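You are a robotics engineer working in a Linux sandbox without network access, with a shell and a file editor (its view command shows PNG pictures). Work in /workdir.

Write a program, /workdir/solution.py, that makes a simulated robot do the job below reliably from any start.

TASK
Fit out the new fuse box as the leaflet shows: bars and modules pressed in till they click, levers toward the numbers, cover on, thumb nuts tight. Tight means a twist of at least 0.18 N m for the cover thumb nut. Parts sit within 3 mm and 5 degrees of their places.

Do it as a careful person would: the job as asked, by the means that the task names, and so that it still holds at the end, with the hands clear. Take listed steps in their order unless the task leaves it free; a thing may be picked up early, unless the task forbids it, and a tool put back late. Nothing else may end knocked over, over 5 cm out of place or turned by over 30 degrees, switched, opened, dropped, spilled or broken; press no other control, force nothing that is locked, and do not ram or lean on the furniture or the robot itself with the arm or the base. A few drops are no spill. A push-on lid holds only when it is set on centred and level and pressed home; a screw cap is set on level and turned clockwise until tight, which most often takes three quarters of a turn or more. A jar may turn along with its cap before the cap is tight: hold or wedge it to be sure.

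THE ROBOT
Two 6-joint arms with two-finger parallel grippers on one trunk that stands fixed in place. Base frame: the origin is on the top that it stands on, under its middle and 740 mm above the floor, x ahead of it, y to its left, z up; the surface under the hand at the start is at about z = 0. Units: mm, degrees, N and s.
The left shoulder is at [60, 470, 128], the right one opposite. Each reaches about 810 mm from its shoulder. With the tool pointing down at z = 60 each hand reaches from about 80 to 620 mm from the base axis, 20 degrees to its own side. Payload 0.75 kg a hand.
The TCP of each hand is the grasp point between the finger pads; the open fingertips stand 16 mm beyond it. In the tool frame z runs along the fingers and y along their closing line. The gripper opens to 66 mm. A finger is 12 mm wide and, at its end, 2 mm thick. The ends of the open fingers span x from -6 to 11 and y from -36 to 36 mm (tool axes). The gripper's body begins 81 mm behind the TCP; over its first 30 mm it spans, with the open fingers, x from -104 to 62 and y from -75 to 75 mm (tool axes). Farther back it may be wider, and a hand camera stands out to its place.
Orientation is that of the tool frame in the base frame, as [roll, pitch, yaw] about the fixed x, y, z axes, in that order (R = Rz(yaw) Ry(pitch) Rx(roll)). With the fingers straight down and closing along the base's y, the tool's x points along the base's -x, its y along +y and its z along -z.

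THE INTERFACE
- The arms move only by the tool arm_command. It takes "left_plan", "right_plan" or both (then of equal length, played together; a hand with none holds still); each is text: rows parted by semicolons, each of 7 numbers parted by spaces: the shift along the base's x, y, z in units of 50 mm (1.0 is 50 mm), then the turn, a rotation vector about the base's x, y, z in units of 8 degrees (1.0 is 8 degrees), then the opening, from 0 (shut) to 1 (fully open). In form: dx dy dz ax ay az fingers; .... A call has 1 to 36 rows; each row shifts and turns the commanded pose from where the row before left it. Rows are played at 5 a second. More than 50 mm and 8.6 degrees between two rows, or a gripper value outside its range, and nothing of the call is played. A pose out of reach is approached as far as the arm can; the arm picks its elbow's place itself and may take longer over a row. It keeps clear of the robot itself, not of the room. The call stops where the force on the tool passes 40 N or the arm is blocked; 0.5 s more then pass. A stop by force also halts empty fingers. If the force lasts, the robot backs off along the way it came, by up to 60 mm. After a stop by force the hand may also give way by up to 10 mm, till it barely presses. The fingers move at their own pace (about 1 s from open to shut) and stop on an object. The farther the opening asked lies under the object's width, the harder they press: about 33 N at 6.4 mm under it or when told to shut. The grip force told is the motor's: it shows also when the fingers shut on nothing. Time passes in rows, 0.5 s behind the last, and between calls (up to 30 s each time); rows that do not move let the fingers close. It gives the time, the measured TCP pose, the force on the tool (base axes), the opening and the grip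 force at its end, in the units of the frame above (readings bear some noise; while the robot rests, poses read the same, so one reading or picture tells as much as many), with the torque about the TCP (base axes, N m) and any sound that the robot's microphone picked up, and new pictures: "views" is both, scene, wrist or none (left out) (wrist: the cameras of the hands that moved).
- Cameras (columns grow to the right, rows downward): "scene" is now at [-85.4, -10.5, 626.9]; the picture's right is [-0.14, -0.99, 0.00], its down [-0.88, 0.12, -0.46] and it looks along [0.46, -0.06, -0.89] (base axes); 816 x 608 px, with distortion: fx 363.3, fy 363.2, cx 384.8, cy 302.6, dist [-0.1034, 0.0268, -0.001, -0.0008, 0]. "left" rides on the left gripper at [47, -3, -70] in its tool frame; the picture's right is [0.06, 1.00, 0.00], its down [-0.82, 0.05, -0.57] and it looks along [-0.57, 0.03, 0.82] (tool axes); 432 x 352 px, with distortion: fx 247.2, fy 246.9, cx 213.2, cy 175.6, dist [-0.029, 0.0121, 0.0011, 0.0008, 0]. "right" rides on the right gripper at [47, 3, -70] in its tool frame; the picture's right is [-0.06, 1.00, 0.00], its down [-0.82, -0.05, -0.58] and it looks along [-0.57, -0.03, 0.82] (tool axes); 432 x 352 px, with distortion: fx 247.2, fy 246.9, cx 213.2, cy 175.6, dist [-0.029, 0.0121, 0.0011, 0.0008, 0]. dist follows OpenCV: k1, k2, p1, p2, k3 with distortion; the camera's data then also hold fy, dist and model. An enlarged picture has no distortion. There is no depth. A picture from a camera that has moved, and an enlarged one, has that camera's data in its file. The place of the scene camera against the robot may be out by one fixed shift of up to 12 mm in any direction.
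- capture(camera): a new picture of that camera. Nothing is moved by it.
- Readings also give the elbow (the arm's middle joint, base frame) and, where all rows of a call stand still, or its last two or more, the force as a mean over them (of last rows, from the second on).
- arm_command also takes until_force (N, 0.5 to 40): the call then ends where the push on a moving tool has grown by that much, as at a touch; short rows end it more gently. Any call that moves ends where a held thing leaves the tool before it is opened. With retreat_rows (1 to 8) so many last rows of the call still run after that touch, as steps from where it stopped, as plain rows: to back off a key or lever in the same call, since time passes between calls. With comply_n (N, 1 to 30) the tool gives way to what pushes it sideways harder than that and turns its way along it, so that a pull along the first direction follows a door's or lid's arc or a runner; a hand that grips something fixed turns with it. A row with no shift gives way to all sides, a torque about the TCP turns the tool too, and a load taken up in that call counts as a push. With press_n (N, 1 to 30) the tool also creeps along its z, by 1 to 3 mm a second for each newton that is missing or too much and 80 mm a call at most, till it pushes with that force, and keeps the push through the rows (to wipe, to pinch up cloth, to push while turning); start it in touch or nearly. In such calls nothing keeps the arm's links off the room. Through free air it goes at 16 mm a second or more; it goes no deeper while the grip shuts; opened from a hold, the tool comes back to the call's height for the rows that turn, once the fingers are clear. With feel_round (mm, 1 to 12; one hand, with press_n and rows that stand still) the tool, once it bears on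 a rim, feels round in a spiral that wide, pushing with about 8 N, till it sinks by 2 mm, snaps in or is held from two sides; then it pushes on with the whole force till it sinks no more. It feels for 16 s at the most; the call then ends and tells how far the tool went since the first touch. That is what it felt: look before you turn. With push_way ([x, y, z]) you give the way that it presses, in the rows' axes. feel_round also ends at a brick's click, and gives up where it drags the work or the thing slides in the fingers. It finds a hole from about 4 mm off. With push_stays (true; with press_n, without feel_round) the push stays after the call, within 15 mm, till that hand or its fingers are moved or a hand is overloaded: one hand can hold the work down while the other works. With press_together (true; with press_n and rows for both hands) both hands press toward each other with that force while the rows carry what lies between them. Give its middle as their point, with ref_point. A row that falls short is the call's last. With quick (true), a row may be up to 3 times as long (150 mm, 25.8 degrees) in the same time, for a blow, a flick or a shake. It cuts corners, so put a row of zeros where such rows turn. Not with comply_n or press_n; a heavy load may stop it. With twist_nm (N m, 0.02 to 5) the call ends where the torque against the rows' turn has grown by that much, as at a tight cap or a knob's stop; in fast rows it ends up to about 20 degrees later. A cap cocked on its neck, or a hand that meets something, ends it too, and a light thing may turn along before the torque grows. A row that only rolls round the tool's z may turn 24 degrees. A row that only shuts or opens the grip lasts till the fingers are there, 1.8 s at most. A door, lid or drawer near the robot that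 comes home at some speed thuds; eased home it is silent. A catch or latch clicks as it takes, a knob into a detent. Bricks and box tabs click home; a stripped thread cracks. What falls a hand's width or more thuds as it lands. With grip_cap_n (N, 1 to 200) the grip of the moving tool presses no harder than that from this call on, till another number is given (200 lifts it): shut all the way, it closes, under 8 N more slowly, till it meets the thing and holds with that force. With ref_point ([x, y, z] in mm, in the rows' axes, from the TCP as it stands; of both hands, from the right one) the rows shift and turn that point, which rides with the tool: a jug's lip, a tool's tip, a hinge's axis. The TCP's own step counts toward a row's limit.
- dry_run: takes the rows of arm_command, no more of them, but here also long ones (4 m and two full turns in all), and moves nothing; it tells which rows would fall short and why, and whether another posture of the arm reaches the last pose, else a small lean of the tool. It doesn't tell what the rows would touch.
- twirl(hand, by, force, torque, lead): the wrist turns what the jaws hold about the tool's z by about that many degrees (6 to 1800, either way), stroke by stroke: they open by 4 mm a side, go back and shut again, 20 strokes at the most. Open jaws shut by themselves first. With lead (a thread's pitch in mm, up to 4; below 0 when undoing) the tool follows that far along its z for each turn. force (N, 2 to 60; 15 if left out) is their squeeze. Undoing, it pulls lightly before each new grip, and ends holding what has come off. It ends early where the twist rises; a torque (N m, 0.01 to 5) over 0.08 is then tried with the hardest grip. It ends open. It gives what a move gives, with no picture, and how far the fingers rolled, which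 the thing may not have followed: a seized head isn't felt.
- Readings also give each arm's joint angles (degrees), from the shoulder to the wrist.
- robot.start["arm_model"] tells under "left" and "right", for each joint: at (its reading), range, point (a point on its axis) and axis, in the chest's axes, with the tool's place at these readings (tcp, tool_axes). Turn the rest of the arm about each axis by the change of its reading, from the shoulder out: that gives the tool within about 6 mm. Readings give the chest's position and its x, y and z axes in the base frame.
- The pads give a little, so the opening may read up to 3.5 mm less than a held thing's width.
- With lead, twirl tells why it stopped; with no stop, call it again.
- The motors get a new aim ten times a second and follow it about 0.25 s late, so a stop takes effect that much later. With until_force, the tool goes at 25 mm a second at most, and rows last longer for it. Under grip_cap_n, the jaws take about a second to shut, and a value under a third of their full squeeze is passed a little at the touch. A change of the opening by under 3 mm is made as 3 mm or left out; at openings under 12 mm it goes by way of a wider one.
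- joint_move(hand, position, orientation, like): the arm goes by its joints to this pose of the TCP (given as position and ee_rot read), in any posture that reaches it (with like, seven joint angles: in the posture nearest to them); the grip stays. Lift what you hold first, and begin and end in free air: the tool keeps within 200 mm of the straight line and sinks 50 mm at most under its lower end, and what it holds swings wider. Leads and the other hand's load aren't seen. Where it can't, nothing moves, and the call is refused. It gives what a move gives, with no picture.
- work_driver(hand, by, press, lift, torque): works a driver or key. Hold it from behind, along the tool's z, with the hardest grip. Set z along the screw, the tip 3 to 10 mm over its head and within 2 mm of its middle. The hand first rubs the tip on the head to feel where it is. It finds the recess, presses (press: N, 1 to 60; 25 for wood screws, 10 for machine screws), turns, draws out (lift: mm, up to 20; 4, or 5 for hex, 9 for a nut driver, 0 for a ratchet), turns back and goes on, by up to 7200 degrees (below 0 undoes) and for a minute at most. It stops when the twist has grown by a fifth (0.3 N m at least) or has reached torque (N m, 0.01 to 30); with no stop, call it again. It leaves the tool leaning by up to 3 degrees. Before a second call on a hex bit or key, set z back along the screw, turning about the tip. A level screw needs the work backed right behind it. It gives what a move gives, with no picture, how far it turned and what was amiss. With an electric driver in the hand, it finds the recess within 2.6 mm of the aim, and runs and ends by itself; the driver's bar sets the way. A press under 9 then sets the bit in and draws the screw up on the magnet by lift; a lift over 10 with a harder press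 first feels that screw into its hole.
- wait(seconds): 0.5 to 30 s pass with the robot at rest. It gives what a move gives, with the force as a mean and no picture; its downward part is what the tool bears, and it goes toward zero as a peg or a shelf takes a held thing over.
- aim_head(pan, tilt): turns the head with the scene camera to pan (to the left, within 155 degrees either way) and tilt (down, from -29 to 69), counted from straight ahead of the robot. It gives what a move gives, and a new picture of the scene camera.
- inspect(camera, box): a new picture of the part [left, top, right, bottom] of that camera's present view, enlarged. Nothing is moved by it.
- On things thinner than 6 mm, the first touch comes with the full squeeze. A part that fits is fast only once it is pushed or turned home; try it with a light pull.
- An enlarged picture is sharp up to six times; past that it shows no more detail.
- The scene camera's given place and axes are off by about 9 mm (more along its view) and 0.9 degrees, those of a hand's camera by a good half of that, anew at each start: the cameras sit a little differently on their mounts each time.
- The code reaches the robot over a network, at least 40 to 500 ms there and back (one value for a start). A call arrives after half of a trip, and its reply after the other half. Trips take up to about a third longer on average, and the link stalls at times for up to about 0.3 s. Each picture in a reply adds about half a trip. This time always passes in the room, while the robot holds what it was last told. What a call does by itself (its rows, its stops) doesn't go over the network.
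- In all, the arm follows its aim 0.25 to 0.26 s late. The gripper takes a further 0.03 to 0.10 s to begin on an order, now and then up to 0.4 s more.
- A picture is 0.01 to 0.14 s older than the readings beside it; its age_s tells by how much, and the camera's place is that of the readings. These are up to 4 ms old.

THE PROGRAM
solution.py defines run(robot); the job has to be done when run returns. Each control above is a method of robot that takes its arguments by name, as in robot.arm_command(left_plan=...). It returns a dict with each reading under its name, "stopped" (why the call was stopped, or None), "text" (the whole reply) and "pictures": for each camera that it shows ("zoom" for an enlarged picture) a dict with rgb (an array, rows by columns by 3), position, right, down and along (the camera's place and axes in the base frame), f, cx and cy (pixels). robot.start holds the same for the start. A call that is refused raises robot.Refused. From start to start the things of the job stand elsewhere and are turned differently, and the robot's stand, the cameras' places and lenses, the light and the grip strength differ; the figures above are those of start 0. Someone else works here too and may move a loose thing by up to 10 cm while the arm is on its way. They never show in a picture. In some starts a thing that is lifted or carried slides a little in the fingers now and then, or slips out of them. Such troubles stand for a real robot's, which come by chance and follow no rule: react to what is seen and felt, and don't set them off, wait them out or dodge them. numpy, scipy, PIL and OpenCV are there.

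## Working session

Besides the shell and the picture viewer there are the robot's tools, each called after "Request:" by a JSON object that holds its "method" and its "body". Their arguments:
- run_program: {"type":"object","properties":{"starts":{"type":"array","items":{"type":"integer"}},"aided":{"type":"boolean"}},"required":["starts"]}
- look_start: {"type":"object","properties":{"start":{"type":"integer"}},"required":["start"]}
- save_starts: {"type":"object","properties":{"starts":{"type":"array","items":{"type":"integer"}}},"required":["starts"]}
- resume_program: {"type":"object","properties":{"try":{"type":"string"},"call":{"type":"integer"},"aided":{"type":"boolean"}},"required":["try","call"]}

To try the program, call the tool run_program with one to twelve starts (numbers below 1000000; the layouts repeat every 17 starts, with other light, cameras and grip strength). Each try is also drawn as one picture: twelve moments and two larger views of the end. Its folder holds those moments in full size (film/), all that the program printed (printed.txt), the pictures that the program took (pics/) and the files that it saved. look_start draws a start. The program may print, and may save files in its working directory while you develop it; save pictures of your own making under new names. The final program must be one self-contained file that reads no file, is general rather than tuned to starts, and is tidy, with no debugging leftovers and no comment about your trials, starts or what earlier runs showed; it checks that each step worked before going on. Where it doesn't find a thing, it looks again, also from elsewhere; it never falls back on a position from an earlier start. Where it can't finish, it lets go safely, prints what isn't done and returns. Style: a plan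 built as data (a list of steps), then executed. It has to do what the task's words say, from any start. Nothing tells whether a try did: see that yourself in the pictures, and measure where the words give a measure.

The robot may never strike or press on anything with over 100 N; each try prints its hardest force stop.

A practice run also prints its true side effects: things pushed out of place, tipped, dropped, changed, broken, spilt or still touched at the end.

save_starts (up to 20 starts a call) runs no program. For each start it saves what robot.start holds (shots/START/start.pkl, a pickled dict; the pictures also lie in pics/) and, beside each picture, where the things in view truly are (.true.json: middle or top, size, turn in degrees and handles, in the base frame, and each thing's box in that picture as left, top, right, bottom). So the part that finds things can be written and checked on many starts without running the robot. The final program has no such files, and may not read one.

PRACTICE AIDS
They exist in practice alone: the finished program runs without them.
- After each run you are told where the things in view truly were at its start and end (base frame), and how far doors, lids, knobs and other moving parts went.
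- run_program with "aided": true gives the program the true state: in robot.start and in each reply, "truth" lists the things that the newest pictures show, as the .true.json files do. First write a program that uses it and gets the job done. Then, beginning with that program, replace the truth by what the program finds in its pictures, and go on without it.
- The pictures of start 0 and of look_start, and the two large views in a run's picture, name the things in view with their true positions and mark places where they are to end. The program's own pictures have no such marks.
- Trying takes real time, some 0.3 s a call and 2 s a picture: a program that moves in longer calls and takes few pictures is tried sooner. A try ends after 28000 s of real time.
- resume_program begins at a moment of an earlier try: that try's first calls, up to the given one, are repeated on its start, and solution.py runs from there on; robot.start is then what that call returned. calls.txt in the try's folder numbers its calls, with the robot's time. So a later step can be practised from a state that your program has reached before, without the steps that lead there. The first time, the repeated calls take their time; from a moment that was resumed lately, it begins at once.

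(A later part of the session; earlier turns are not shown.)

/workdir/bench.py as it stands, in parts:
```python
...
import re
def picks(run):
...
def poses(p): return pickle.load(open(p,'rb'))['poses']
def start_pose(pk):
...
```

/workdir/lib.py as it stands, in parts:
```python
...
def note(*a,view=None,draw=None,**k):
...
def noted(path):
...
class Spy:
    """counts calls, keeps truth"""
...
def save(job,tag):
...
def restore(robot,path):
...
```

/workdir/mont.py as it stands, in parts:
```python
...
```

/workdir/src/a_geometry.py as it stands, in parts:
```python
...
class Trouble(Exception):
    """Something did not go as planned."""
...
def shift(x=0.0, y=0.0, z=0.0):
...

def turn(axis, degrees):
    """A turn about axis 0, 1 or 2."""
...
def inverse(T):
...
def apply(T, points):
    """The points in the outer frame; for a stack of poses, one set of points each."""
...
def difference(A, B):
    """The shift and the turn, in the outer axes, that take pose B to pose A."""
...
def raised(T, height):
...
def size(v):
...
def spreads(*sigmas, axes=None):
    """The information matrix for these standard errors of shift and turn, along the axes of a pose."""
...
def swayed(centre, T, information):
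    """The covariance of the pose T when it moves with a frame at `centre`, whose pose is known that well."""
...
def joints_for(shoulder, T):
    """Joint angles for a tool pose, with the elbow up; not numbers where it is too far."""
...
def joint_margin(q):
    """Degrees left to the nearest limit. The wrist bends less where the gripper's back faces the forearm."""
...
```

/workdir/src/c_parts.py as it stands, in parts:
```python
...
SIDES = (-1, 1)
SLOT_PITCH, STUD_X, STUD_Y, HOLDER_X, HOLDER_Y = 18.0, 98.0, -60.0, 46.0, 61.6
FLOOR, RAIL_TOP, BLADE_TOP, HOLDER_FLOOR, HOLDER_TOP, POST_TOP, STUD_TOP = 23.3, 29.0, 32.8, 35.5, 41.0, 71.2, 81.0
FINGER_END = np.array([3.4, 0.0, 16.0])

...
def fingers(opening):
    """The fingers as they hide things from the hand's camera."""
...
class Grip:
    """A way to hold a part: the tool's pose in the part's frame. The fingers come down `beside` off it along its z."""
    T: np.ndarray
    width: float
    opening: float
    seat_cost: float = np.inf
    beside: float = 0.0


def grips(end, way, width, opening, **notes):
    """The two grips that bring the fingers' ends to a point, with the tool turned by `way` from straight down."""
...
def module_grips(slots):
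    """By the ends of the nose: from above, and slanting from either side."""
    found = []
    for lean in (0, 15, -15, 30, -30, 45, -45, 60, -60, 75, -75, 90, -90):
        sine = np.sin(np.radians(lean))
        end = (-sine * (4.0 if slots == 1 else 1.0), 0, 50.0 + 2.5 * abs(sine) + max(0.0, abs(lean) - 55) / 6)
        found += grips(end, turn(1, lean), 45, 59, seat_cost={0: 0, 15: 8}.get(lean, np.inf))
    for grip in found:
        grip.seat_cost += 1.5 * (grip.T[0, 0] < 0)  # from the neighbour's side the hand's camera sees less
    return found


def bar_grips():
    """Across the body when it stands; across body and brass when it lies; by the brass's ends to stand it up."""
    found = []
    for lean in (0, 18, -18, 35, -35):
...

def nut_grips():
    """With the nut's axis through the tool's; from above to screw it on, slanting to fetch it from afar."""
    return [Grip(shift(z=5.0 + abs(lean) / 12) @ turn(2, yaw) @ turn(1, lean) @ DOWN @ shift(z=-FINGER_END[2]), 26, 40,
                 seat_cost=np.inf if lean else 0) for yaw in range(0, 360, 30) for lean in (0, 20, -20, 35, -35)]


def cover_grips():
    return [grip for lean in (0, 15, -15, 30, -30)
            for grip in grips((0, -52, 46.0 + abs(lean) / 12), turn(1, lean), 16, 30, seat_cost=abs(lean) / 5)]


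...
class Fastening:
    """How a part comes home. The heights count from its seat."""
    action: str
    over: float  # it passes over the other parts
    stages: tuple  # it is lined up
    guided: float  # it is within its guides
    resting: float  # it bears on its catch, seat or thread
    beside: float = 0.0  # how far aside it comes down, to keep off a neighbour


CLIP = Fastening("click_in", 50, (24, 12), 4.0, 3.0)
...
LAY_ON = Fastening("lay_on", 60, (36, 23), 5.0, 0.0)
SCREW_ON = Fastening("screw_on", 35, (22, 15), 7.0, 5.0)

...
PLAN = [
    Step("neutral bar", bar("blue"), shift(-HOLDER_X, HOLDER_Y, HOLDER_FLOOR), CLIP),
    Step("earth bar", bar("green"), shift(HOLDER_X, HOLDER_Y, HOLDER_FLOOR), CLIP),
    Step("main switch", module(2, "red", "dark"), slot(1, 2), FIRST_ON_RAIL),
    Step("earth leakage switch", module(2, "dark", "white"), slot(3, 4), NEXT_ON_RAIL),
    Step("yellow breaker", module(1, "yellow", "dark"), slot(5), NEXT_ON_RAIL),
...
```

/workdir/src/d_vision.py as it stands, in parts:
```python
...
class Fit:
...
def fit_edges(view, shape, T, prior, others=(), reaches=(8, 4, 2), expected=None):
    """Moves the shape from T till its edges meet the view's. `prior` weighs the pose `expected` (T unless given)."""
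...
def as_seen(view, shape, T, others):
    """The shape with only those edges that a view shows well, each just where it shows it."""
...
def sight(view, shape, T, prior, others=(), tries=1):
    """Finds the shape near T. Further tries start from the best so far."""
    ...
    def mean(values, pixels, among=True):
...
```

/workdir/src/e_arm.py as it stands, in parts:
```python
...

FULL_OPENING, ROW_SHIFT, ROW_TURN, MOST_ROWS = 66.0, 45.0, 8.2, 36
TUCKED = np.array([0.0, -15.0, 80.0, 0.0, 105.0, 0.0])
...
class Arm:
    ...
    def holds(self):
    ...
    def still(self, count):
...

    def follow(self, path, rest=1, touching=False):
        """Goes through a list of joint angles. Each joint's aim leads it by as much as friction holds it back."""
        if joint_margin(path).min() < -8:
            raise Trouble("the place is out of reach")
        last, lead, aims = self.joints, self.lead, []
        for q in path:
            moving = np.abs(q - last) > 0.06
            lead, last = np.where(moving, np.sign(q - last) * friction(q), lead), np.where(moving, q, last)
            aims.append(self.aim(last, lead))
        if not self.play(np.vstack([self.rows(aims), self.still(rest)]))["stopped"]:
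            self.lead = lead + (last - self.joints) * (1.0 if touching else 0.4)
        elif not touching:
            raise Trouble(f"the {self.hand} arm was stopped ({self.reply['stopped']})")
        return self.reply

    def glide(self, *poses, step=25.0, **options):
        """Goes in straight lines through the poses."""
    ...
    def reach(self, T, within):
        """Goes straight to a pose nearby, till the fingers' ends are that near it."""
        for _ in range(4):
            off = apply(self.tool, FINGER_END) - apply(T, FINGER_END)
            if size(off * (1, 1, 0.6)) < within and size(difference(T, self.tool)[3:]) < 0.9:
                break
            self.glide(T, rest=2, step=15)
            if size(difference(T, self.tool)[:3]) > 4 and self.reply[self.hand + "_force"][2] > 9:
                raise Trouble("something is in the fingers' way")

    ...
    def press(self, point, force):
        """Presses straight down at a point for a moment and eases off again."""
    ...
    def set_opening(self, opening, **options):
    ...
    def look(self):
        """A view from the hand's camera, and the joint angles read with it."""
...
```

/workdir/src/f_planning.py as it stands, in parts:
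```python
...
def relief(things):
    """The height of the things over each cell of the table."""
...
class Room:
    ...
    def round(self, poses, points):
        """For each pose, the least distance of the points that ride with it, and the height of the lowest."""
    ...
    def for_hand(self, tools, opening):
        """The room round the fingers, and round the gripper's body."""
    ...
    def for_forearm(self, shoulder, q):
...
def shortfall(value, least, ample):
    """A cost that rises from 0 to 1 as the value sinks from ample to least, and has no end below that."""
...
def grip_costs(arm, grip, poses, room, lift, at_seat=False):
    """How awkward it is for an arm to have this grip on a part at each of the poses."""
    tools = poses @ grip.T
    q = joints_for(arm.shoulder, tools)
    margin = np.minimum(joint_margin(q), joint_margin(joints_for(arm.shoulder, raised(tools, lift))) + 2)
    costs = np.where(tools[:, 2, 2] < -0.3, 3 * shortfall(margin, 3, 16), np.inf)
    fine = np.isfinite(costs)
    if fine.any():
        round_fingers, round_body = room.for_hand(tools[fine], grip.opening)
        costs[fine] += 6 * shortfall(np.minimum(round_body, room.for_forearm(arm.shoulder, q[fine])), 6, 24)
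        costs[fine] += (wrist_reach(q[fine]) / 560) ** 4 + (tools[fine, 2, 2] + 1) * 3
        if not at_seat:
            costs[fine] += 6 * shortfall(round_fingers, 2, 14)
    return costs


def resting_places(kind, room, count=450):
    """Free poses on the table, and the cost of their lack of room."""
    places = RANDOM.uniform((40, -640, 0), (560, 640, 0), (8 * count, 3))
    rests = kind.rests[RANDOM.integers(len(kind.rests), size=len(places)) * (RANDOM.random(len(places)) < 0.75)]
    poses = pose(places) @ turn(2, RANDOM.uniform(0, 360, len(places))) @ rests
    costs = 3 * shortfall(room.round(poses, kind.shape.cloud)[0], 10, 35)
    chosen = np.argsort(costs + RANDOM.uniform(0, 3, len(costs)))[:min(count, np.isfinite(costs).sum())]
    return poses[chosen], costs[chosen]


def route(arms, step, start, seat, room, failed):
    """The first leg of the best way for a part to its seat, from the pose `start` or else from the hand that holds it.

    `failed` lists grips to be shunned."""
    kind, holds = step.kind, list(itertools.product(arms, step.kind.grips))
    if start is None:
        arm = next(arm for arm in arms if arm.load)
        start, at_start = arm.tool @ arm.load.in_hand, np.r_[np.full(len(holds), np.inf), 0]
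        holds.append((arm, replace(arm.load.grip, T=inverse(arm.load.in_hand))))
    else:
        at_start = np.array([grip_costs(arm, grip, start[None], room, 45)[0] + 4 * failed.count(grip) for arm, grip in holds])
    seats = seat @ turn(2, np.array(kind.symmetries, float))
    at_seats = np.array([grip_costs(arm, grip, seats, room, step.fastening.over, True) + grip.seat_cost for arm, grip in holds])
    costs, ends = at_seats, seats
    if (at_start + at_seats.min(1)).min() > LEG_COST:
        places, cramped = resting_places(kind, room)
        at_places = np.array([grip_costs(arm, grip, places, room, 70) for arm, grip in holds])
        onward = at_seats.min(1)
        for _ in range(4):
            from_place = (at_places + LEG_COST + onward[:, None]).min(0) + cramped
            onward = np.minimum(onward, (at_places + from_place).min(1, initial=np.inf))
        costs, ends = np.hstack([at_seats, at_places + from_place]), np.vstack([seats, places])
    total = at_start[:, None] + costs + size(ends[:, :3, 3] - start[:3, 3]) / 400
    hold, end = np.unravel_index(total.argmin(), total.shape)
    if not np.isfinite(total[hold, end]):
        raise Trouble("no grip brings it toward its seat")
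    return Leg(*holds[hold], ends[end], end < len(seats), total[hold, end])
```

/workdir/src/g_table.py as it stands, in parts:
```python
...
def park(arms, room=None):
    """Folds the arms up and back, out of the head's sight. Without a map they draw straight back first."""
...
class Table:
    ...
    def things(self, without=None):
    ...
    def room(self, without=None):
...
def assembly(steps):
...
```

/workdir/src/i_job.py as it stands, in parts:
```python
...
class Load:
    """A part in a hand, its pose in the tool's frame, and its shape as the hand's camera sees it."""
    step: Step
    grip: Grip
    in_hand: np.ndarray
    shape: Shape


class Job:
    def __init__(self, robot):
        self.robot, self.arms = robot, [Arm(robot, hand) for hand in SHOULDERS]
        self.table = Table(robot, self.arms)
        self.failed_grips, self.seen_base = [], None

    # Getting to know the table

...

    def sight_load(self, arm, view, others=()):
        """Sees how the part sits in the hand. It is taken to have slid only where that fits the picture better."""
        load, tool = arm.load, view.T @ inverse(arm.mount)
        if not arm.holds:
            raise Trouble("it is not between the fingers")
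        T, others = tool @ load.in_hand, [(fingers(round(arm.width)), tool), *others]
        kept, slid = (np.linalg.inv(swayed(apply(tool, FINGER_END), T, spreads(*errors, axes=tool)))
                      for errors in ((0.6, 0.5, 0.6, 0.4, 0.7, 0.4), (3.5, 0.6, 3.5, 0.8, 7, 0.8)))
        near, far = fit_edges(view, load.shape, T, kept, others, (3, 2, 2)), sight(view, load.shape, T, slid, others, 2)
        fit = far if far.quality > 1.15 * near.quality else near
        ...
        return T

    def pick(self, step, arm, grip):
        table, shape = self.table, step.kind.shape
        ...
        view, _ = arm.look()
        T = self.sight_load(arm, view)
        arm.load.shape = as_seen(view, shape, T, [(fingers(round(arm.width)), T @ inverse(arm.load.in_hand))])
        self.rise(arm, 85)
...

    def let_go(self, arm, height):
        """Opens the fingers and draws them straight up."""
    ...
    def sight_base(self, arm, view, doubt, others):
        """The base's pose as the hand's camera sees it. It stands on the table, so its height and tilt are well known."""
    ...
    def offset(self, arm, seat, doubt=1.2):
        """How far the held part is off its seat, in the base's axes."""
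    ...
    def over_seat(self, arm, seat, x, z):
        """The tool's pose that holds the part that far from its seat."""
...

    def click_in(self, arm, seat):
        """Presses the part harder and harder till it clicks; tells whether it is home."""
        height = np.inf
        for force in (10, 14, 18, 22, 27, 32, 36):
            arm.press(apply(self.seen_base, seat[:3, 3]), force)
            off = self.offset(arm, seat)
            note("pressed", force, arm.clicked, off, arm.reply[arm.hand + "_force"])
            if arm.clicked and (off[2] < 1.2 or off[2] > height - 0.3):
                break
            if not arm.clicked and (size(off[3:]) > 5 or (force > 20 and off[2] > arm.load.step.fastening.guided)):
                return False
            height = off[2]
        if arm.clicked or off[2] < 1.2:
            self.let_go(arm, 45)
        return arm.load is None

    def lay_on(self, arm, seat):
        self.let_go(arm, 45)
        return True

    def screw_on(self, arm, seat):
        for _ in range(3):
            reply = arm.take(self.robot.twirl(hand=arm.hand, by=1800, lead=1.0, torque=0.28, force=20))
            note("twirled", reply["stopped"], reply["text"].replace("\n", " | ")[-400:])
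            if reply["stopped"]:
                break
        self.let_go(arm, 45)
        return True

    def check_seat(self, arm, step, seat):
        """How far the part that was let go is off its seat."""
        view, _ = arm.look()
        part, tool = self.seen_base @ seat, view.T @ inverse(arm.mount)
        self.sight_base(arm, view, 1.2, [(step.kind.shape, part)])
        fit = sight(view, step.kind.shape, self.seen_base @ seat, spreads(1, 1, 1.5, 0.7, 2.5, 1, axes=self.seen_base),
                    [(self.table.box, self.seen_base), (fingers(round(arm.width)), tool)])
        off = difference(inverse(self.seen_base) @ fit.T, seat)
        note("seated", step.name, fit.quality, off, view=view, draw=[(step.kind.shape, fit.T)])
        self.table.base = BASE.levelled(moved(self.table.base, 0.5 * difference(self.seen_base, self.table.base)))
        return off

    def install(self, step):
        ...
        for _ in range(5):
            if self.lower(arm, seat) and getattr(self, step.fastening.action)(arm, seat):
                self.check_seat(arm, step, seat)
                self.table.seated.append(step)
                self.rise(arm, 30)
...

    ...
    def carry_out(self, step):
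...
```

```bash
cd /workdir && grep -E 'survey|leg|TROUBLE|again' runs/026_start48/log.txt | cut -c1-150 | head -30; cat > p2.py <<'E'
from lib import *
class R: pass
r=R();r.Refused=Exception;job=restore(r,'runs/026_start48/state_1.pkl');t=job.table
st=PLAN[2];T=t.loose[st];room=t.room(st);print(T,t.leaflets[0][:3,3])
for arm in job.arms[1:]:
  for i,g in enumerate(st.kind.grips):
    tool=T@g.T
    if tool[2,2]>-0.2: continue
    q=joints_for(arm.shoulder,tool);print(i,tool[:3,2].round(2),q.round(),joint_margin(q).round(),joint_margin(joints_for(arm.shoulder,raised(tool,45))).round(),room.for_hand(tool[None],g.opening))
H=np.maximum(t.clutter,relief(t.things()+FIXTURES+[(LEAFLET_STEPS,T) for T in t.leaflets]))
im=cv2.applyColorMap(np.uint8(np.clip(np.sqrt(H)*16,0,255)),cv2.COLORMAP_TURBO)[::-1,::-1][20:360,100:-100];cv2.imwrite('view/b.png',cv2.resize(im,None,fx=1.5,fy=1.5))
E
python3 p2.py; python3 mont.py view/a.png 1 1 $(ls shots/14/pics/*scene.png) view/b.png
```

```text
15 c45 t8 survey -5.60 2
16 c47 t40 survey 42.00 3
17 c49 t44 survey -42.00 3
48 c108 t135 survey -5.60 2
49 c110 t151 survey 42.00 3
50 c112 t154 survey -42.00 3
52 c114 t157 leg neutral bar left 3 27.89 False [ 72.  257.5   7. ] [0. 1. 0.]
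66 c135 t187 leg neutral bar left 37 15.20 False [ 52.2 136.5   0. ] [0. 0. 1.]
80 c157 t217 leg neutral bar left 0 1.62 True [323.7  16.8  35.5] [0. 0. 1.]
116 c191 t252 leg earth bar left 2 30.30 False [ 66.3 186.3   7. ] [0. 1. 0.]
130 c211 t281 TROUBLE earth bar it is not where it was seen
146 c241 t290 again -5.60 []
147 c241 t290 leg earth bar left 37 17.07 False [  72.8 -121.5    0. ] [0. 0. 1.]
158 c254 t324 TROUBLE earth bar there is no free way for the left arm
172 c278 t333 again -5.60 []
173 c278 t333 leg earth bar left True 17.98 False [  54.6 -242.8    0. ] [0. 0. 1.]
177 c287 t361 leg earth bar right 0 1.34 True [326.6 -75.1  35.5] [0. 0. 1.]
216 c324 t407 TROUBLE main switch no grip brings it toward its seat
230 c349 t415 again -5.60 []
231 c349 t415 TROUBLE main switch no grip brings it toward its seat
245 c372 t430 again -5.60 []
246 c372 t430 TROUBLE main switch no grip brings it toward its seat
260 c395 t444 again -5.60 []
261 c395 t444 TROUBLE main switch no grip brings it toward its seat
275 c418 t459 again -5.60 []
276 c418 t459 TROUBLE main switch no grip brings it toward its seat
[[  -0.     -0.03    1.    477.57]
 [   0.     -1.     -0.03 -284.84]
 [   1.      0.      0.     17.6 ]
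 [   0.      0.      0.      1.  ]] [595.84 -11.1    0.  ]
2 [-0.97  0.03 -0.26] [15. nan nan nan nan nan] -1000.0 -1000.0 (array([3.]), array([-29.96]))
3 [-0.97  0.03 -0.26] [15. nan nan nan nan nan] -1000.0 -1000.0 (array([3.]), array([-93.57]))
6 [-0.87  0.03 -0.5 ] [15. nan nan nan nan nan] -1000.0 -1000.0 (array([3.]), array([0.]))
7 [-0.87  0.03 -0.5 ] [15. nan nan nan nan nan] -1000.0 -1000.0 (array([3.]), array([-39.76]))
10 [-0.71  0.02 -0.71] [16. nan nan nan nan nan] -1000.0 -1000.0 (array([1.]), array([0.]))
11 [-0.71  0.02 -0.71] [16. nan nan nan nan nan] -1000.0 -1000.0 (array([1.]), array([0.]))
14 [-0.5   0.02 -0.87] [17. nan nan nan nan nan] -1000.0 -1000.0 (array([1.]), array([0.]))
15 [-0.5   0.02 -0.87] [17. nan nan nan nan nan] -1000.0 -1000.0 (array([1.]), array([0.]))
18 [-0.26  0.01 -0.97] [  19.   48.   54.    5.   93. -159.] 9.0 7.0 (array([1.]), array([0.]))
19 [-0.26  0.01 -0.97] [19. 49. 51.  5. 94. 20.] 21.0 21.0 (array([1.]), array([0.]))
22 [-0.  0. -1.] [  21.   36.   74.    0.   70. -157.] 11.0 11.0 (array([1.]), array([0.]))
23 [-0.  0. -1.] [21. 37. 72.  0. 71. 23.] 33.0 35.0 (array([1.]), array([0.]))
```

View /workdir/view/a.png

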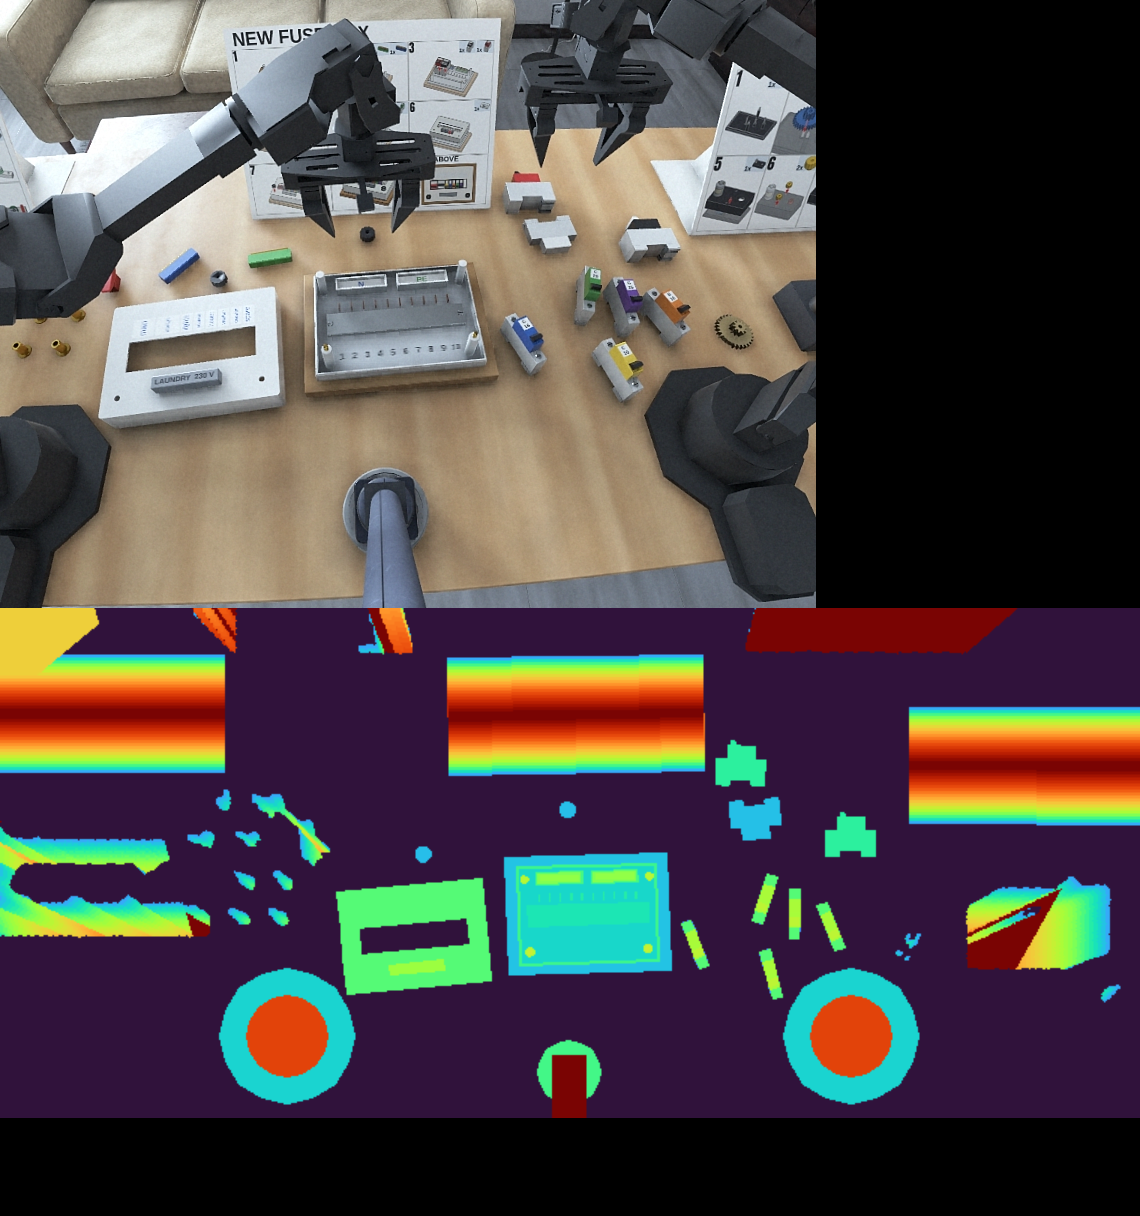

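```bash
cd /workdir && sed -n '117,132p;148,176p' runs/026_start48/log.txt | grep -v ' find '| cut -c1-150; R=runs/026_start48; python3 mont.py view/a.png 4 0.5 $R/n0123.jpg $R/n0127.jpg $R/n0129.jpg runs/026_start22/$(grep -A12 'leg blank module right 1 ' runs/026_start22/log.txt | awk '/ load /{printf "n%04d.jpg\n",$1}' | tail -1); grep -A22 'leg blank module right 1 ' runs/026_start22/log.txt | grep ' load '
```

```text
116 c191 t252 leg earth bar left 2 30.30 False [ 66.3 186.3   7. ] [0. 1. 0.]
117 c193 t256 loose earth bar 0.34 0.34 0.62 [ 0.7  0.6 -0.9 -0.1 -0.   0.2]
118 c194 t258 at 28 [-0.9 -1.7  0.6 -0.1 -0.4 -0.4] [0.5, -0.3, 1.0]
119 c195 t258 loose earth bar 0.40 0.40 0.67 [ 0.1 -0.4  0.7  0.4  0.1 -0. ]
120 c196 t260 at 10 [-0.5 -0.3  0.   0.1  0.2  0.1] [1.1, -0.3, 1.0]
121 c197 t260 loose earth bar 0.43 0.43 0.66 [ 0.   0.1 -0.1  0.1  0.  -0.1]
122 c198 t262 at 0 [ 0.1 -0.2 -0.1 -0.   0.1  0.1] [0.2, -0.2, 1.0]
123 c199 t262 loose earth bar 0.43 0.43 0.61 [ 0.3  0.3  0.  -0.6 -0.1  0.2]
124 c199 t262 grip [-0.6 -0.3 -0.1  0.1  0.6 -0. ]
125 c201 t263 load 0.45 0.46 21.80 [ 0.2  0.2 -1.4 -0.1  0.6 -0.1]
126 c203 t265 load 0.71 0.72 21.80 [ 0.5 -0.  -0.2  0.2 -0.3  0. ]
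127 c205 t273 load 0.52 0.50 21.80 [-0.1 -0.   0.   0.   0.1  0.1]
128 c207 t277 down [-0.7 -0.3 -1.  -0.3 -0.3 -0.1] [-0.7, 1.8, 14.3]
129 c211 t281 loose earth bar 0.26 0.26 0.63 [-0.4  1.3 -1.1 -0.2 -0.   0.6]
130 c211 t281 TROUBLE earth bar it is not where it was seen
147 c241 t290 leg earth bar left 37 17.07 False [  72.8 -121.5    0. ] [0. 0. 1.]
148 c243 t313 loose earth bar 0.34 0.34 0.75 [ 0.9  1.5 -1.1  0.   0.  -0. ]
149 c244 t315 at 28 [-0.3 -0.1  0.3  0.   0.   0.1] [-0.7, 0.5, 1.3]
150 c245 t315 loose earth bar 0.38 0.38 0.79 [ 0.6 -0.1 -0.   0.   0.  -0.1]
151 c246 t317 at 10 [-0.4  0.5  0.4  0.   0.1 -0. ] [-0.5, -0.1, 1.8]
152 c247 t317 loose earth bar 0.39 0.39 0.76 [-0.2 -0.1  0.1  0.1 -0.1  0.1]
153 c248 t319 at 0 [ 0.1 -0.1 -0.8 -0.   0.1 -0.1] [-0.8, 0.3, 0.8]
154 c250 t320 loose earth bar 0.41 0.41 0.79 [ 1.3 -0.9  0.5 -0.  -0.1  0.1]
155 c250 t320 grip [ 0.8  0.  -0.2 -0.2  0.1 -0.2]
156 c252 t322 load 0.39 0.42 60.80 [ 0.1  0.1  0.3  0.1 -0.3 -0. ]
157 c254 t324 load 0.52 0.52 60.80 [ 0.  -0.  -0.  -0.   0.1  0. ]
158 c254 t324 TROUBLE earth bar there is no free way for the left arm
160 c259 t333 follow True [0. 0. 0. 0. 0. 0.]
172 c278 t333 again -5.60 []
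173 c278 t333 leg earth bar left True 17.98 False [  54.6 -242.8    0. ] [0. 0. 1.]
174 c280 t353 load 0.28 0.31 60.80 [ 1.3 -0.3 -0.6  0.3  1.9  0.1]
175 c282 t357 down [ 2.2 -1.2  1.2 -0.4  0.2  0.6] [0.9, -0.4, 1.7]
550 c663 t789 load 0.34 0.36 44.00 [ 0.3 -0.1  0.3 -0.2  0.2  0.2]
551 c665 t790 load 0.52 0.52 44.00 [-0.1  0.1 -0.  -0.1 -0.1  0. ]
552 c667 t798 load 0.16 0.43 44.00 [ 6.3  0.6  4.6 -1.1  7.3 -0.3]
555 c669 t800 load 0.42 0.48 44.00 [-3.7 -0.4 -1.1  0.4 -5.1  0.2]
558 c671 t801 load 0.49 0.49 44.00 [ 0.2 -0.1  0.3  0.4  0.3  0.2]
561 c673 t804 load 0.47 0.48 44.00 [ 0.3 -0.2  0.2  0.3  0.4  0.1]
```

View /workdir/view/a.png

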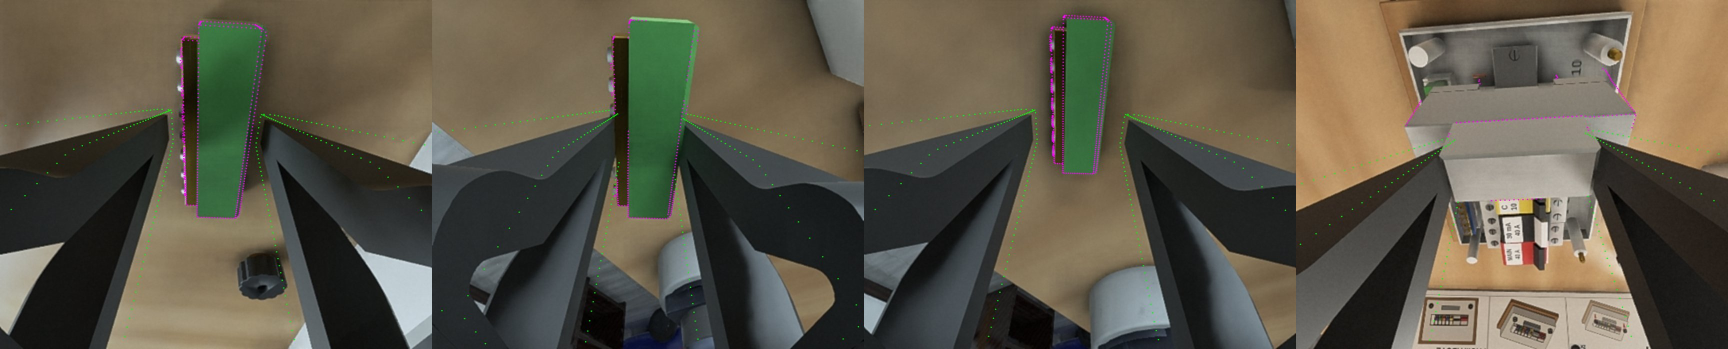

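```bash
cd /workdir && cat > b3.py <<'E'
# replay of in-hand tracking, without and with a pretended slide
import lib
from bench import *
def track(view,tool,shape,H,w,others,first,par):
    T,others=tool@H,[(fingers(round(w)),tool),*others]
    kept,slid=(np.linalg.inv(swayed(apply(tool,FINGER_END),T,spreads(*e,axes=tool))) for e in (((1,.8,1,.6,1.2,.6) if first else (.6,.5,.6,.4,.7,.4)),(3.5,.6,3.5,.8,7,.8)))
    near=fit_edges(view,shape,T,kept,others,(5,3,2) if first else (3,2,2));far=sight(view,shape,T,slid,others,2)
    fit=far if far.quality>max(par[0]*near.quality,par[1]) else near
    return (inverse(tool)@fit.T if size(difference(fit.T,T))>0.7 else H),near.quality,far.quality
def err(sh,A,B): return size(apply(A,sh.vertices)-apply(B,sh.vertices)).mean()
par=eval(sys.argv[1]);Q=[];E=[]
for run in sys.argv[2:]:
    for pk in picks(run):
        if len(pk['load'])<3: continue
        st=pk['step'];sh=st.kind.shape;H=H0=start_pose(pk);box=assembly(tuple(PLAN[:PLAN.index(st)]));out=[];sl=[]
        for k,(p,nb,w) in enumerate(pk['load'][:7]):
            v,P=noted(p);tool=P[1];others=[(box,poses(nb)[0])] if nb else []
            if k in(2,4):
                wrong=shift(*FINGER_END)@shift(RANDOM.normal(0,2.5),0,RANDOM.normal(0,2.5))@turn(1,RANDOM.normal(0,6))@shift(*-FINGER_END)@H
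                G,a,b=track(v,tool,sh,wrong,w,others,False,par);sl.append('%.0f>%.1f(%.2f %.2f)'%(err(sh,wrong,H),err(sh,G,H),a,b));E.append(err(sh,G,H))
            H,a,b=track(v,tool,sh,H,w,others,k==0,par);Q.append((a,b));out.append('%.1f(%.2f %.2f)'%(err(sh,H,H0),a,b))
            if k==0: sh=as_seen(v,sh,tool@H,[(fingers(round(w)),tool)])
        if err(sh,H,H0)>2 or max(E[-len(sl):])>2: print(run[-2:],st.name[:10],st.kind.grips.index(pk['grip']),*out,'|',*sl,flush=True)
Q=np.array(Q);print(np.percentile(Q[:,0],[0,5,50]),np.percentile(Q[:,1]/Q[:,0],[50,95,99,100]),np.percentile(E,[50,90,100]))
E
time (python3 b3.py "(1.25,.4)" runs/026_start17 runs/026_start48 >/tmp/a & python3 b3.py "(1.25,.4)" runs/026_start19 runs/026_start22 > /tmp/b; wait); cat /tmp/a /tmp/b
```

```text
17 neutral ba 9 3.4(0.70 0.70) 3.4(0.78 0.78) 3.4(0.73 0.73) | 5>0.3(0.40 0.73)
17 blank modu 10 3.0(0.53 0.33) 3.0(0.56 0.57) 3.0(0.78 0.77) | 3>0.6(0.17 0.77)
17 blank modu 10 2.9(0.42 0.42) 2.9(0.55 0.55) 2.1(0.84 0.84) | 9>1.1(0.43 0.84)
17 blank modu 1 1.3(0.54 0.54) 1.3(0.78 0.78) 1.3(0.53 0.53) 1.3(0.56 0.56) 16.3(0.14 0.52) 16.3(0.52 0.52) 16.3(0.51 0.51) | 2>0.2(0.20 0.53) 2>17.4(0.04 0.52)
48 earth bar 2 2.0(0.61 0.61) 2.0(0.75 0.76) 2.0(0.69 0.69) | 4>0.1(0.38 0.69)
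48 earth bar 0 0.9(0.55 0.54) 0.9(0.73 0.73) 0.9(0.66 0.67) 0.9(0.66 0.53) 0.9(0.65 0.64) 0.9(0.67 0.64) 0.9(0.64 0.64) | 3>0.1(0.43 0.66) 3>2.9(0.53 0.63)
[0.14 0.53 0.69] [1.   1.01 1.06 3.57] [ 0.22  1.4  17.39]
19 neutral ba 37 0.4(0.59 0.59) 0.4(0.82 0.81) 0.4(0.50 0.51) | 6>5.6(0.21 0.68)
19 first thum 5 2.3(0.53 0.62) 2.3(0.82 0.63) 2.9(0.77 0.63) 2.9(0.84 0.66) 2.9(0.81 0.68) 2.9(0.82 0.69) | 3>3.4(0.24 0.63) 2>0.1(0.80 0.68)
19 second thu 57 1.0(0.56 0.57) 1.0(0.69 0.69) 1.0(0.70 0.70) | 5>7.9(0.36 0.47)
19 second thu 0 0.7(0.54 0.56) 0.7(0.76 0.65) 0.7(0.78 0.66) 0.7(0.76 0.66) 0.7(0.78 0.67) 0.5(0.78 0.64) | 4>2.8(0.12 0.68) 3>2.8(0.37 0.67)
22 earth bar 1 0.0(0.63 0.63) 0.0(0.72 0.72) 2.4(0.68 0.69) 2.4(0.69 0.69) 2.4(0.66 0.67) 2.4(0.69 0.69) 1.9(0.62 0.66) | 1>2.3(0.65 0.69) 7>0.2(0.39 0.67)
22 yellow bre 3 0.0(0.56 0.56) 0.0(0.70 0.70) 0.0(0.64 0.64) 3.2(0.24 0.62) 3.2(0.63 0.62) 3.2(0.64 0.64) 3.2(0.64 0.64) | 6>0.1(0.15 0.64) 3>0.0(0.44 0.63)
22 blank modu 15 1.7(0.58 0.58) 1.7(0.76 0.76) 1.7(0.38 0.39) | 4>3.4(0.12 0.39)
22 blank modu 1 0.7(0.52 0.52) 0.7(0.71 0.71) 4.9(0.19 0.58) 4.9(0.61 0.61) 4.9(0.58 0.58) 4.9(0.60 0.60) 4.9(0.58 0.58) | 5>4.4(0.30 0.58) 3>0.2(0.58 0.58)
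22 cover 1 0.9(0.59 0.57) 0.9(0.72 0.72) 0.9(0.64 0.64) 0.9(0.63 0.53) 0.9(0.63 0.63) 0.9(0.63 0.62) 0.6(0.73 0.73) | 6>0.8(0.17 0.65) 8>7.0(0.46 0.51)
22 first thum 30 0.0(0.49 0.50) 0.5(0.70 0.57) 0.5(0.64 0.52) | 5>3.1(0.19 0.54)
22 first thum 55 0.3(0.58 0.62) 0.3(0.68 0.69) 0.3(0.53 0.52) 0.3(0.65 0.66) 0.3(0.65 0.66) 0.3(0.66 0.67) 0.3(0.66 0.68) | 6>3.9(0.28 0.44) 4>3.8(0.19 0.58)
[0.19 0.54 0.69] [1.   1.02 1.15 3.09] [0.16 3.37 7.92]
real	0m44.471s
user	1m9.530s
sys	0m1.826s
```

```bash
cd /workdir && python3 - <<'E'
p='src/c_parts.py';s=open(p).read()
s=s.replace('''    """By the ends of the nose: from above, and slanting from either side."""''','''    """By the ends of the nose, from above or slanting from either side; when it lies, also by label and underside."""''')
s=s.replace('''        grip.seat_cost += 1.5 * (grip.T[0, 0] < 0)  # from the neighbour's side the hand's camera sees less
    return found
''','''        grip.seat_cost += 1.5 * (grip.T[0, 0] < 0)  # from the neighbour's side the hand's camera sees less
    for side, lean in itertools.product(SIDES, (0, 15, -15, 28, -28)):
        way = turn(1, side * 90) @ turn(2, 90) @ turn(1, lean)
        end = (side * (slots * SLOT_PITCH / 2 - 11.0), 5.0 - 5.0 * way[1, 2], 38.0)
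        found += grips(end, way, 56, FULL_OPENING, pick_cost=5)
    return found
''')
s=s.replace('''    seat_cost: float = np.inf
    beside: float = 0.0
''','''    seat_cost: float = np.inf
    pick_cost: float = 0.0
    beside: float = 0.0
''')
s=s.replace("FINGER_END = np.array([3.4, 0.0, 16.0])","FINGER_END, FULL_OPENING = np.array([3.4, 0.0, 16.0]), 66.0")
a=s.index('def nut_grips');b=s.index('def cover_grips')
s=s[:a]+'''def nut_grips():
    """Across the knurl: from above to screw it on, slanting to fetch it from afar."""
    return [grip for yaw in range(0, 180, 30) for lean in (0, 20, -20, 35, -35)
            for grip in grips((0, 0, 4.0 + abs(lean) / 12), turn(2, yaw) @ turn(1, lean), 26, 40, seat_cost=np.inf if lean else 0)]


'''+s[b:]
s=s.replace('''    beside: float = 0.0  # how far aside it comes down, to keep off a neighbour
''','''    beside: float = 0.0  # how far aside it comes down, to keep off a neighbour
    stroke: int = 0  # how far it is turned with each grip
''').replace('SCREW_ON = Fastening("screw_on", 35, (22, 15), 7.0, 5.0)','SCREW_ON = Fastening("screw_on", 35, (22, 15), 7.0, 5.5, stroke=180)\nPITCH, TWIST = 1.0, 0.25')
open(p,'w').write(s)

p='src/e_arm.py';s=open(p).read()
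s=s.replace("FULL_OPENING, ROW_SHIFT, ROW_TURN, MOST_ROWS = 66.0, 45.0, 8.2, 36","ROW_SHIFT, ROW_TURN, MOST_ROWS = 45.0, 8.2, 36")
s=s.replace("def follow(self, path, rest=1, touching=False):","def follow(self, path, rest=1, touching=False, **options):")
s=s.replace("self.still(rest)]))[\"stopped\"]:","self.still(rest)]), **options)[\"stopped\"]:")
open(p,'w').write(s)

p='src/f_planning.py';s=open(p).read()
s=s.replace("costs[fine] += 6 * shortfall(round_fingers, 2, 14)","costs[fine] += 6 * shortfall(round_fingers, 2, 14) + grip.pick_cost")
s=s.replace("costs[fine] += 6 * shortfall(np.minimum(round_body, room.for_forearm(arm.shoulder, q[fine])), 6, 24)","costs[fine] += 8 * shortfall(np.minimum(round_body, room.for_forearm(arm.shoulder, q[fine])), 6, 36)")
s=s.replace("places = RANDOM.uniform((40, -640, 0)","places = RANDOM.uniform((70, -640, 0)")
s=s.replace('''        holds.append((arm, replace(arm.load.grip, T=inverse(arm.load.in_hand))))
''','''        grip = replace(arm.load.grip, T=inverse(arm.load.in_hand))
        holds.append((arm, replace(grip, seat_cost=np.inf) if arm.load.askew else grip))
''')
s=s.replace('''    costs, ends = at_seats, seats
''','''    at_seats = np.max([np.roll(at_seats, count, 1) for count in range(1 + step.fastening.stroke * len(seats) // 360)], 0)
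    costs, ends = at_seats, seats
''')
open(p,'w').write(s)

p='src/i_job.py';s=open(p).read()
s=s.replace('''    in_hand: np.ndarray
    shape: Shape

''','''    in_hand: np.ndarray
    shape: Shape

    @property
    def askew(self):
        """Whether it has slid too far in the fingers to be pressed home."""
        slide = inverse(self.in_hand) @ inverse(self.grip.T)
        tips = apply(self.grip.T, FINGER_END)
        return size(apply(slide, tips) - tips) > 5.5 or size(difference(slide, np.eye(4))[3:]) > 10

''',1)
a=s.index('    def sight_load');b=s.index('    def pick')
s=s[:a]+'''    def sight_load(self, arm, view, others=(), play=1.0):
        """Sees how the part sits in the hand. It is taken to have slid only where that fits the picture much better."""
        load, tool = arm.load, view.T @ inverse(arm.mount)
        if not arm.holds:
            raise Trouble("it is not between the fingers")
        T, others = tool @ load.in_hand, [(fingers(round(arm.width)), tool), *others]
        kept, slid = (np.linalg.inv(swayed(apply(tool, FINGER_END), T, spreads(*errors, axes=tool)))
                      for errors in (play * np.array([0.6, 0.5, 0.6, 0.4, 0.7, 0.4]), (3.5, 0.6, 3.5, 0.8, 7, 0.8)))
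        near = fit_edges(view, load.shape, T, kept, others, (round(3 * play), 2, 2))
        far = sight(view, load.shape, T, slid, others, 2 if near.quality > 0.45 else 5)
        fit = far if far.quality > max(1.2 * near.quality, 0.38) else near
        note("load", near.quality, far.quality, arm.width, difference(inverse(tool) @ fit.T, load.in_hand), view=view, draw=[(load.shape, fit.T), others[0]])
        if size(difference(fit.T, T)) > 0.7:
            T, load.in_hand = fit.T, inverse(tool) @ fit.T
        return T

'''+s[b:]
s=s.replace("T = self.sight_load(arm, view)\n        arm.load.shape","T = self.sight_load(arm, view, play=1.7)\n        arm.load.shape")
s=s.replace('''        for _ in range(4):
            arm.glide(self.over_seat(arm, seat, x, z), rest=2, step=15)
''','''        for _ in range(4):
            if arm.load.askew:
                raise Trouble("it has slid in the fingers")
            arm.glide(self.over_seat(arm, seat, x, z), rest=2, step=15)
''')
a=s.index('    def click_in');b=s.index('    def check_seat')
s=s[:a]+'''    def click_in(self, arm, seat):
        """Presses the part harder and harder till it clicks; tells whether it is home."""
        height = np.inf
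        for force in (10, 14, 18, 22, 27, 32, 36):
            arm.press(apply(self.seen_base, seat[:3, 3]), force)
            off = self.offset(arm, seat)
            note("pressed", force, arm.clicked, off, arm.reply[arm.hand + "_force"])
            if arm.clicked and (off[2] < 1.2 or off[2] > height - 0.3):
                break
            if not arm.clicked and (size(off[3:]) > 5 or (force > 20 and off[2] > arm.load.step.fastening.guided)):
                return False
            height = off[2]
        return arm.clicked or off[2] < 1.2

    def lay_on(self, arm, seat):
        """Bears lightly on the cover; tells whether it lies flat on its posts."""
        arm.press(apply(arm.tool, FINGER_END), 5)
        off = self.offset(arm, seat)
        note("laid", off)
        return off[2] < 2.0 and size(off[3:5]) < 1.5

    def screw_on(self, arm, seat):
        """Turns the nut stroke by stroke till it has withstood the twist in two grips running."""
        load, stops = arm.load, 0
        angles = np.arange(6.0, load.step.fastening.stroke + 1, 6.0)
        for stroke in range(24):
            nut = self.seen_base @ shift(*difference(inverse(self.seen_base) @ arm.tool @ load.in_hand, seat)[:3]) @ seat
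            way = raised(nut, -PITCH * angles / 360 - (2.0 if stroke < 2 else 0.5)) @ turn(2, -angles) @ inverse(load.in_hand)
            reply = arm.follow(joints_for(arm.shoulder, way), 2, touching=True, twist_nm=TWIST)
            stops = stops + 1 if reply["stopped"] and "tw" in reply["stopped"] else 0
            turned = size(difference(arm.tool @ load.in_hand, nut)[3:])
            note("stroke", stroke, turned, reply["stopped"], reply[arm.hand + "_force"], reply[arm.hand + "_moment"], arm.width)
            if stops == 2:
                return True
            arm.set_opening(load.grip.opening)
            back = raised(nut, 1.0) @ turn(2, -angles[angles < turned][::-1] + 6) @ inverse(load.in_hand)
            if len(back):
                arm.follow(joints_for(arm.shoulder, back), 2)
            for _ in range(2):
                nut = self.sight_seated(arm, load.step, seat, nut)
                arm.reach(nut @ load.grip.T, 1.3)
            arm.set_opening(0)
            load.in_hand = inverse(arm.tool) @ nut
        return False

    def sight_seated(self, arm, step, seat, T):
        """The pose of a part that was let go at or just over its seat."""
        view, _ = arm.look()
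        tool, before = view.T @ inverse(arm.mount), self.seen_base
        self.sight_base(arm, view, 1.2, [(step.kind.shape, T)])
        T = self.seen_base @ shift(z=difference(inverse(before) @ T, seat)[2]) @ seat
        fit = sight(view, step.kind.shape, T, spreads(1, 1, 1.5, 0.3, 0.3, 0.1, axes=self.seen_base),
                    [(self.table.box, self.seen_base), (fingers(round(arm.width)), tool)])
        note("on seat", step.name, fit.quality, difference(inverse(self.seen_base) @ fit.T, seat), view=view, draw=[(step.kind.shape, fit.T)])
        return fit.T

'''+s[b:]
s=s.replace('''(arm, seat):
                self.check_seat''','''(arm, seat):
                self.let_go(arm, 45)
                self.check_seat''')
open(p,'w').write(s)
E
cat > solution.py <<'E'
import sys; sys.path.insert(0,'/workdir')
from lib import *
def run(robot):
    robot=Spy(robot);reply=robot.start;job=restore(robot,'/workdir/runs/026_start19/state_10.pkl')
    for a in job.arms: a.reply=reply if 'left_position' in reply else a.reply
    for k,st in list(enumerate(PLAN))[11:]:
        job.carry_out(st);save(job,str(k))
    park(job.arms,job.table.room())
E
```

```text
(no output)
```

Request:
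{"method": "resume_program", "body": {"try": "026_start19", "call": 755, "aided": true}}

```text
start 19: the program crashed; ended at 1536 s after 239 calls; force stops 0; side effects: none; picture: runs/027_start19/film.png
truly, at the start (base frame, mm): fuse box base middle [246.0, -49.0, 42.0], turned -83.0 degrees; fuse box cover middle [236.0, 257.0, 31.0], turned 37.0 degrees; neutral terminal bar middle [472.0, 241.0, 7.0], turned -132.0 degrees; earth terminal bar middle [496.0, 314.0, 7.0], turned -5.0 degrees; main switch middle [455.0, -331.0, 18.0], turned -174.0 degrees; earth leakage switch middle [167.0, -260.0, 18.0], turned -3.0 degrees; circuit breaker middle [318.0, -323.0, 37.0], turned -113.0 degrees; circuit breaker middle [305.0, -234.0, 37.0], turned -96.0 degrees; circuit breaker middle [261.0, -467.0, 37.0], turned -75.0 degrees; circuit breaker middle [265.0, -275.0, 37.0], turned -90.0 degrees; circuit breaker middle [222.0, -405.0, 37.0], turned -79.0 degrees; blank module middle [380.0, -451.0, 9.0], turned 31.0 degrees; cover thumb nut middle [431.0, 91.0, 9.0], turned -120.0 degrees; cover thumb nut middle [395.0, 13.0, 9.0], turned 178.0 degrees; fuse box leaflet middle [578.0, -19.0, 133.0], turned -90.0 degrees; line cleat middle [370.0, 425.0, 13.0], turned -84.0 degrees
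truly, at the end (base frame, mm): fuse box base middle [346.0, -34.0, 42.0], turned -114.0 degrees; fuse box cover middle [346.0, -35.0, 62.0], turned -114.0 degrees; earth terminal bar middle [384.0, -101.0, 48.0], turned -114.0 degrees; main switch middle [375.0, 31.0, 61.0], turned -114.0 degrees; earth leakage switch middle [361.0, -2.0, 61.0], turned -113.0 degrees; circuit breaker middle [350.0, -26.0, 61.0], turned -113.0 degrees; circuit breaker middle [343.0, -43.0, 61.0], turned -113.0 degrees; circuit breaker middle [336.0, -59.0, 61.0], turned -113.0 degrees; circuit breaker middle [329.0, -76.0, 62.0], turned -114.0 degrees; circuit breaker middle [321.0, -92.0, 61.0], turned -114.0 degrees; blank module middle [314.0, -109.0, 58.0], turned -114.0 degrees; cover thumb nut middle [433.0, 105.0, 9.0], turned -117.0 degrees; cover thumb nut middle [331.0, 80.0, 84.0], turned -6.0 degrees; wing nut middle [380.0, 525.0, 11.0], turned -98.0 degrees; wing nut middle [440.0, 570.0, 11.0], turned -70.0 degrees; wing nut middle [440.0, 495.0, 11.0], turned -86.0 degrees
Traceback (most recent call last):
  File "solution.py", line 7, in run
    job.carry_out(st);save(job,str(k))
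    ~~~~~~~~~~~~~^^^^
  File "/workdir/src/i_job.py", line 347, in carry_out
    self.recover()
    ~~~~~~~~~~~~^^
  File "/workdir/src/i_job.py", line 341, in recover
    self.look_again()
    ~~~~~~~~~~~~~~~^^
  File "/workdir/src/i_job.py", line 70, in look_again
    table.follow_base()
    ~~~~~~~~~~~~~~~~~^^
  File "/workdir/src/g_table.py", line 114, in follow_base
    fit = self.find(kind, hint=before, effort=2)
  File "/workdir/src/g_table.py", line 95, in find
    score, fit = max([(score, fit), *map(tried, search(self.view, kind, taken, effort))], key=rank)
                                                ~~~~~~^^^^^^^^^^^^^^^^^^^^^^^^^^^^^^^^
  File "/workdir/src/d_vision.py", line 354, in search
    poses = guesses(view, kind, allowed, effort)
  File "/workdir/src/d_vision.py", line 336, in guesses
    points = apply(poses, own[RANDOM.integers(len(own), size=count), None])[:, 0]
                              ~~~~~~~~~~~~~~~^^^^^^^^^^^^^^^^^^^^^^
  File "numpy/random/_generator.pyx", line 677, in numpy.random._generator.Generator.integers
  File "numpy/random/_bounded_integers.pyx", line 1334, in numpy.random._bounded_integers._rand_int64
ValueError: high <= 0
```

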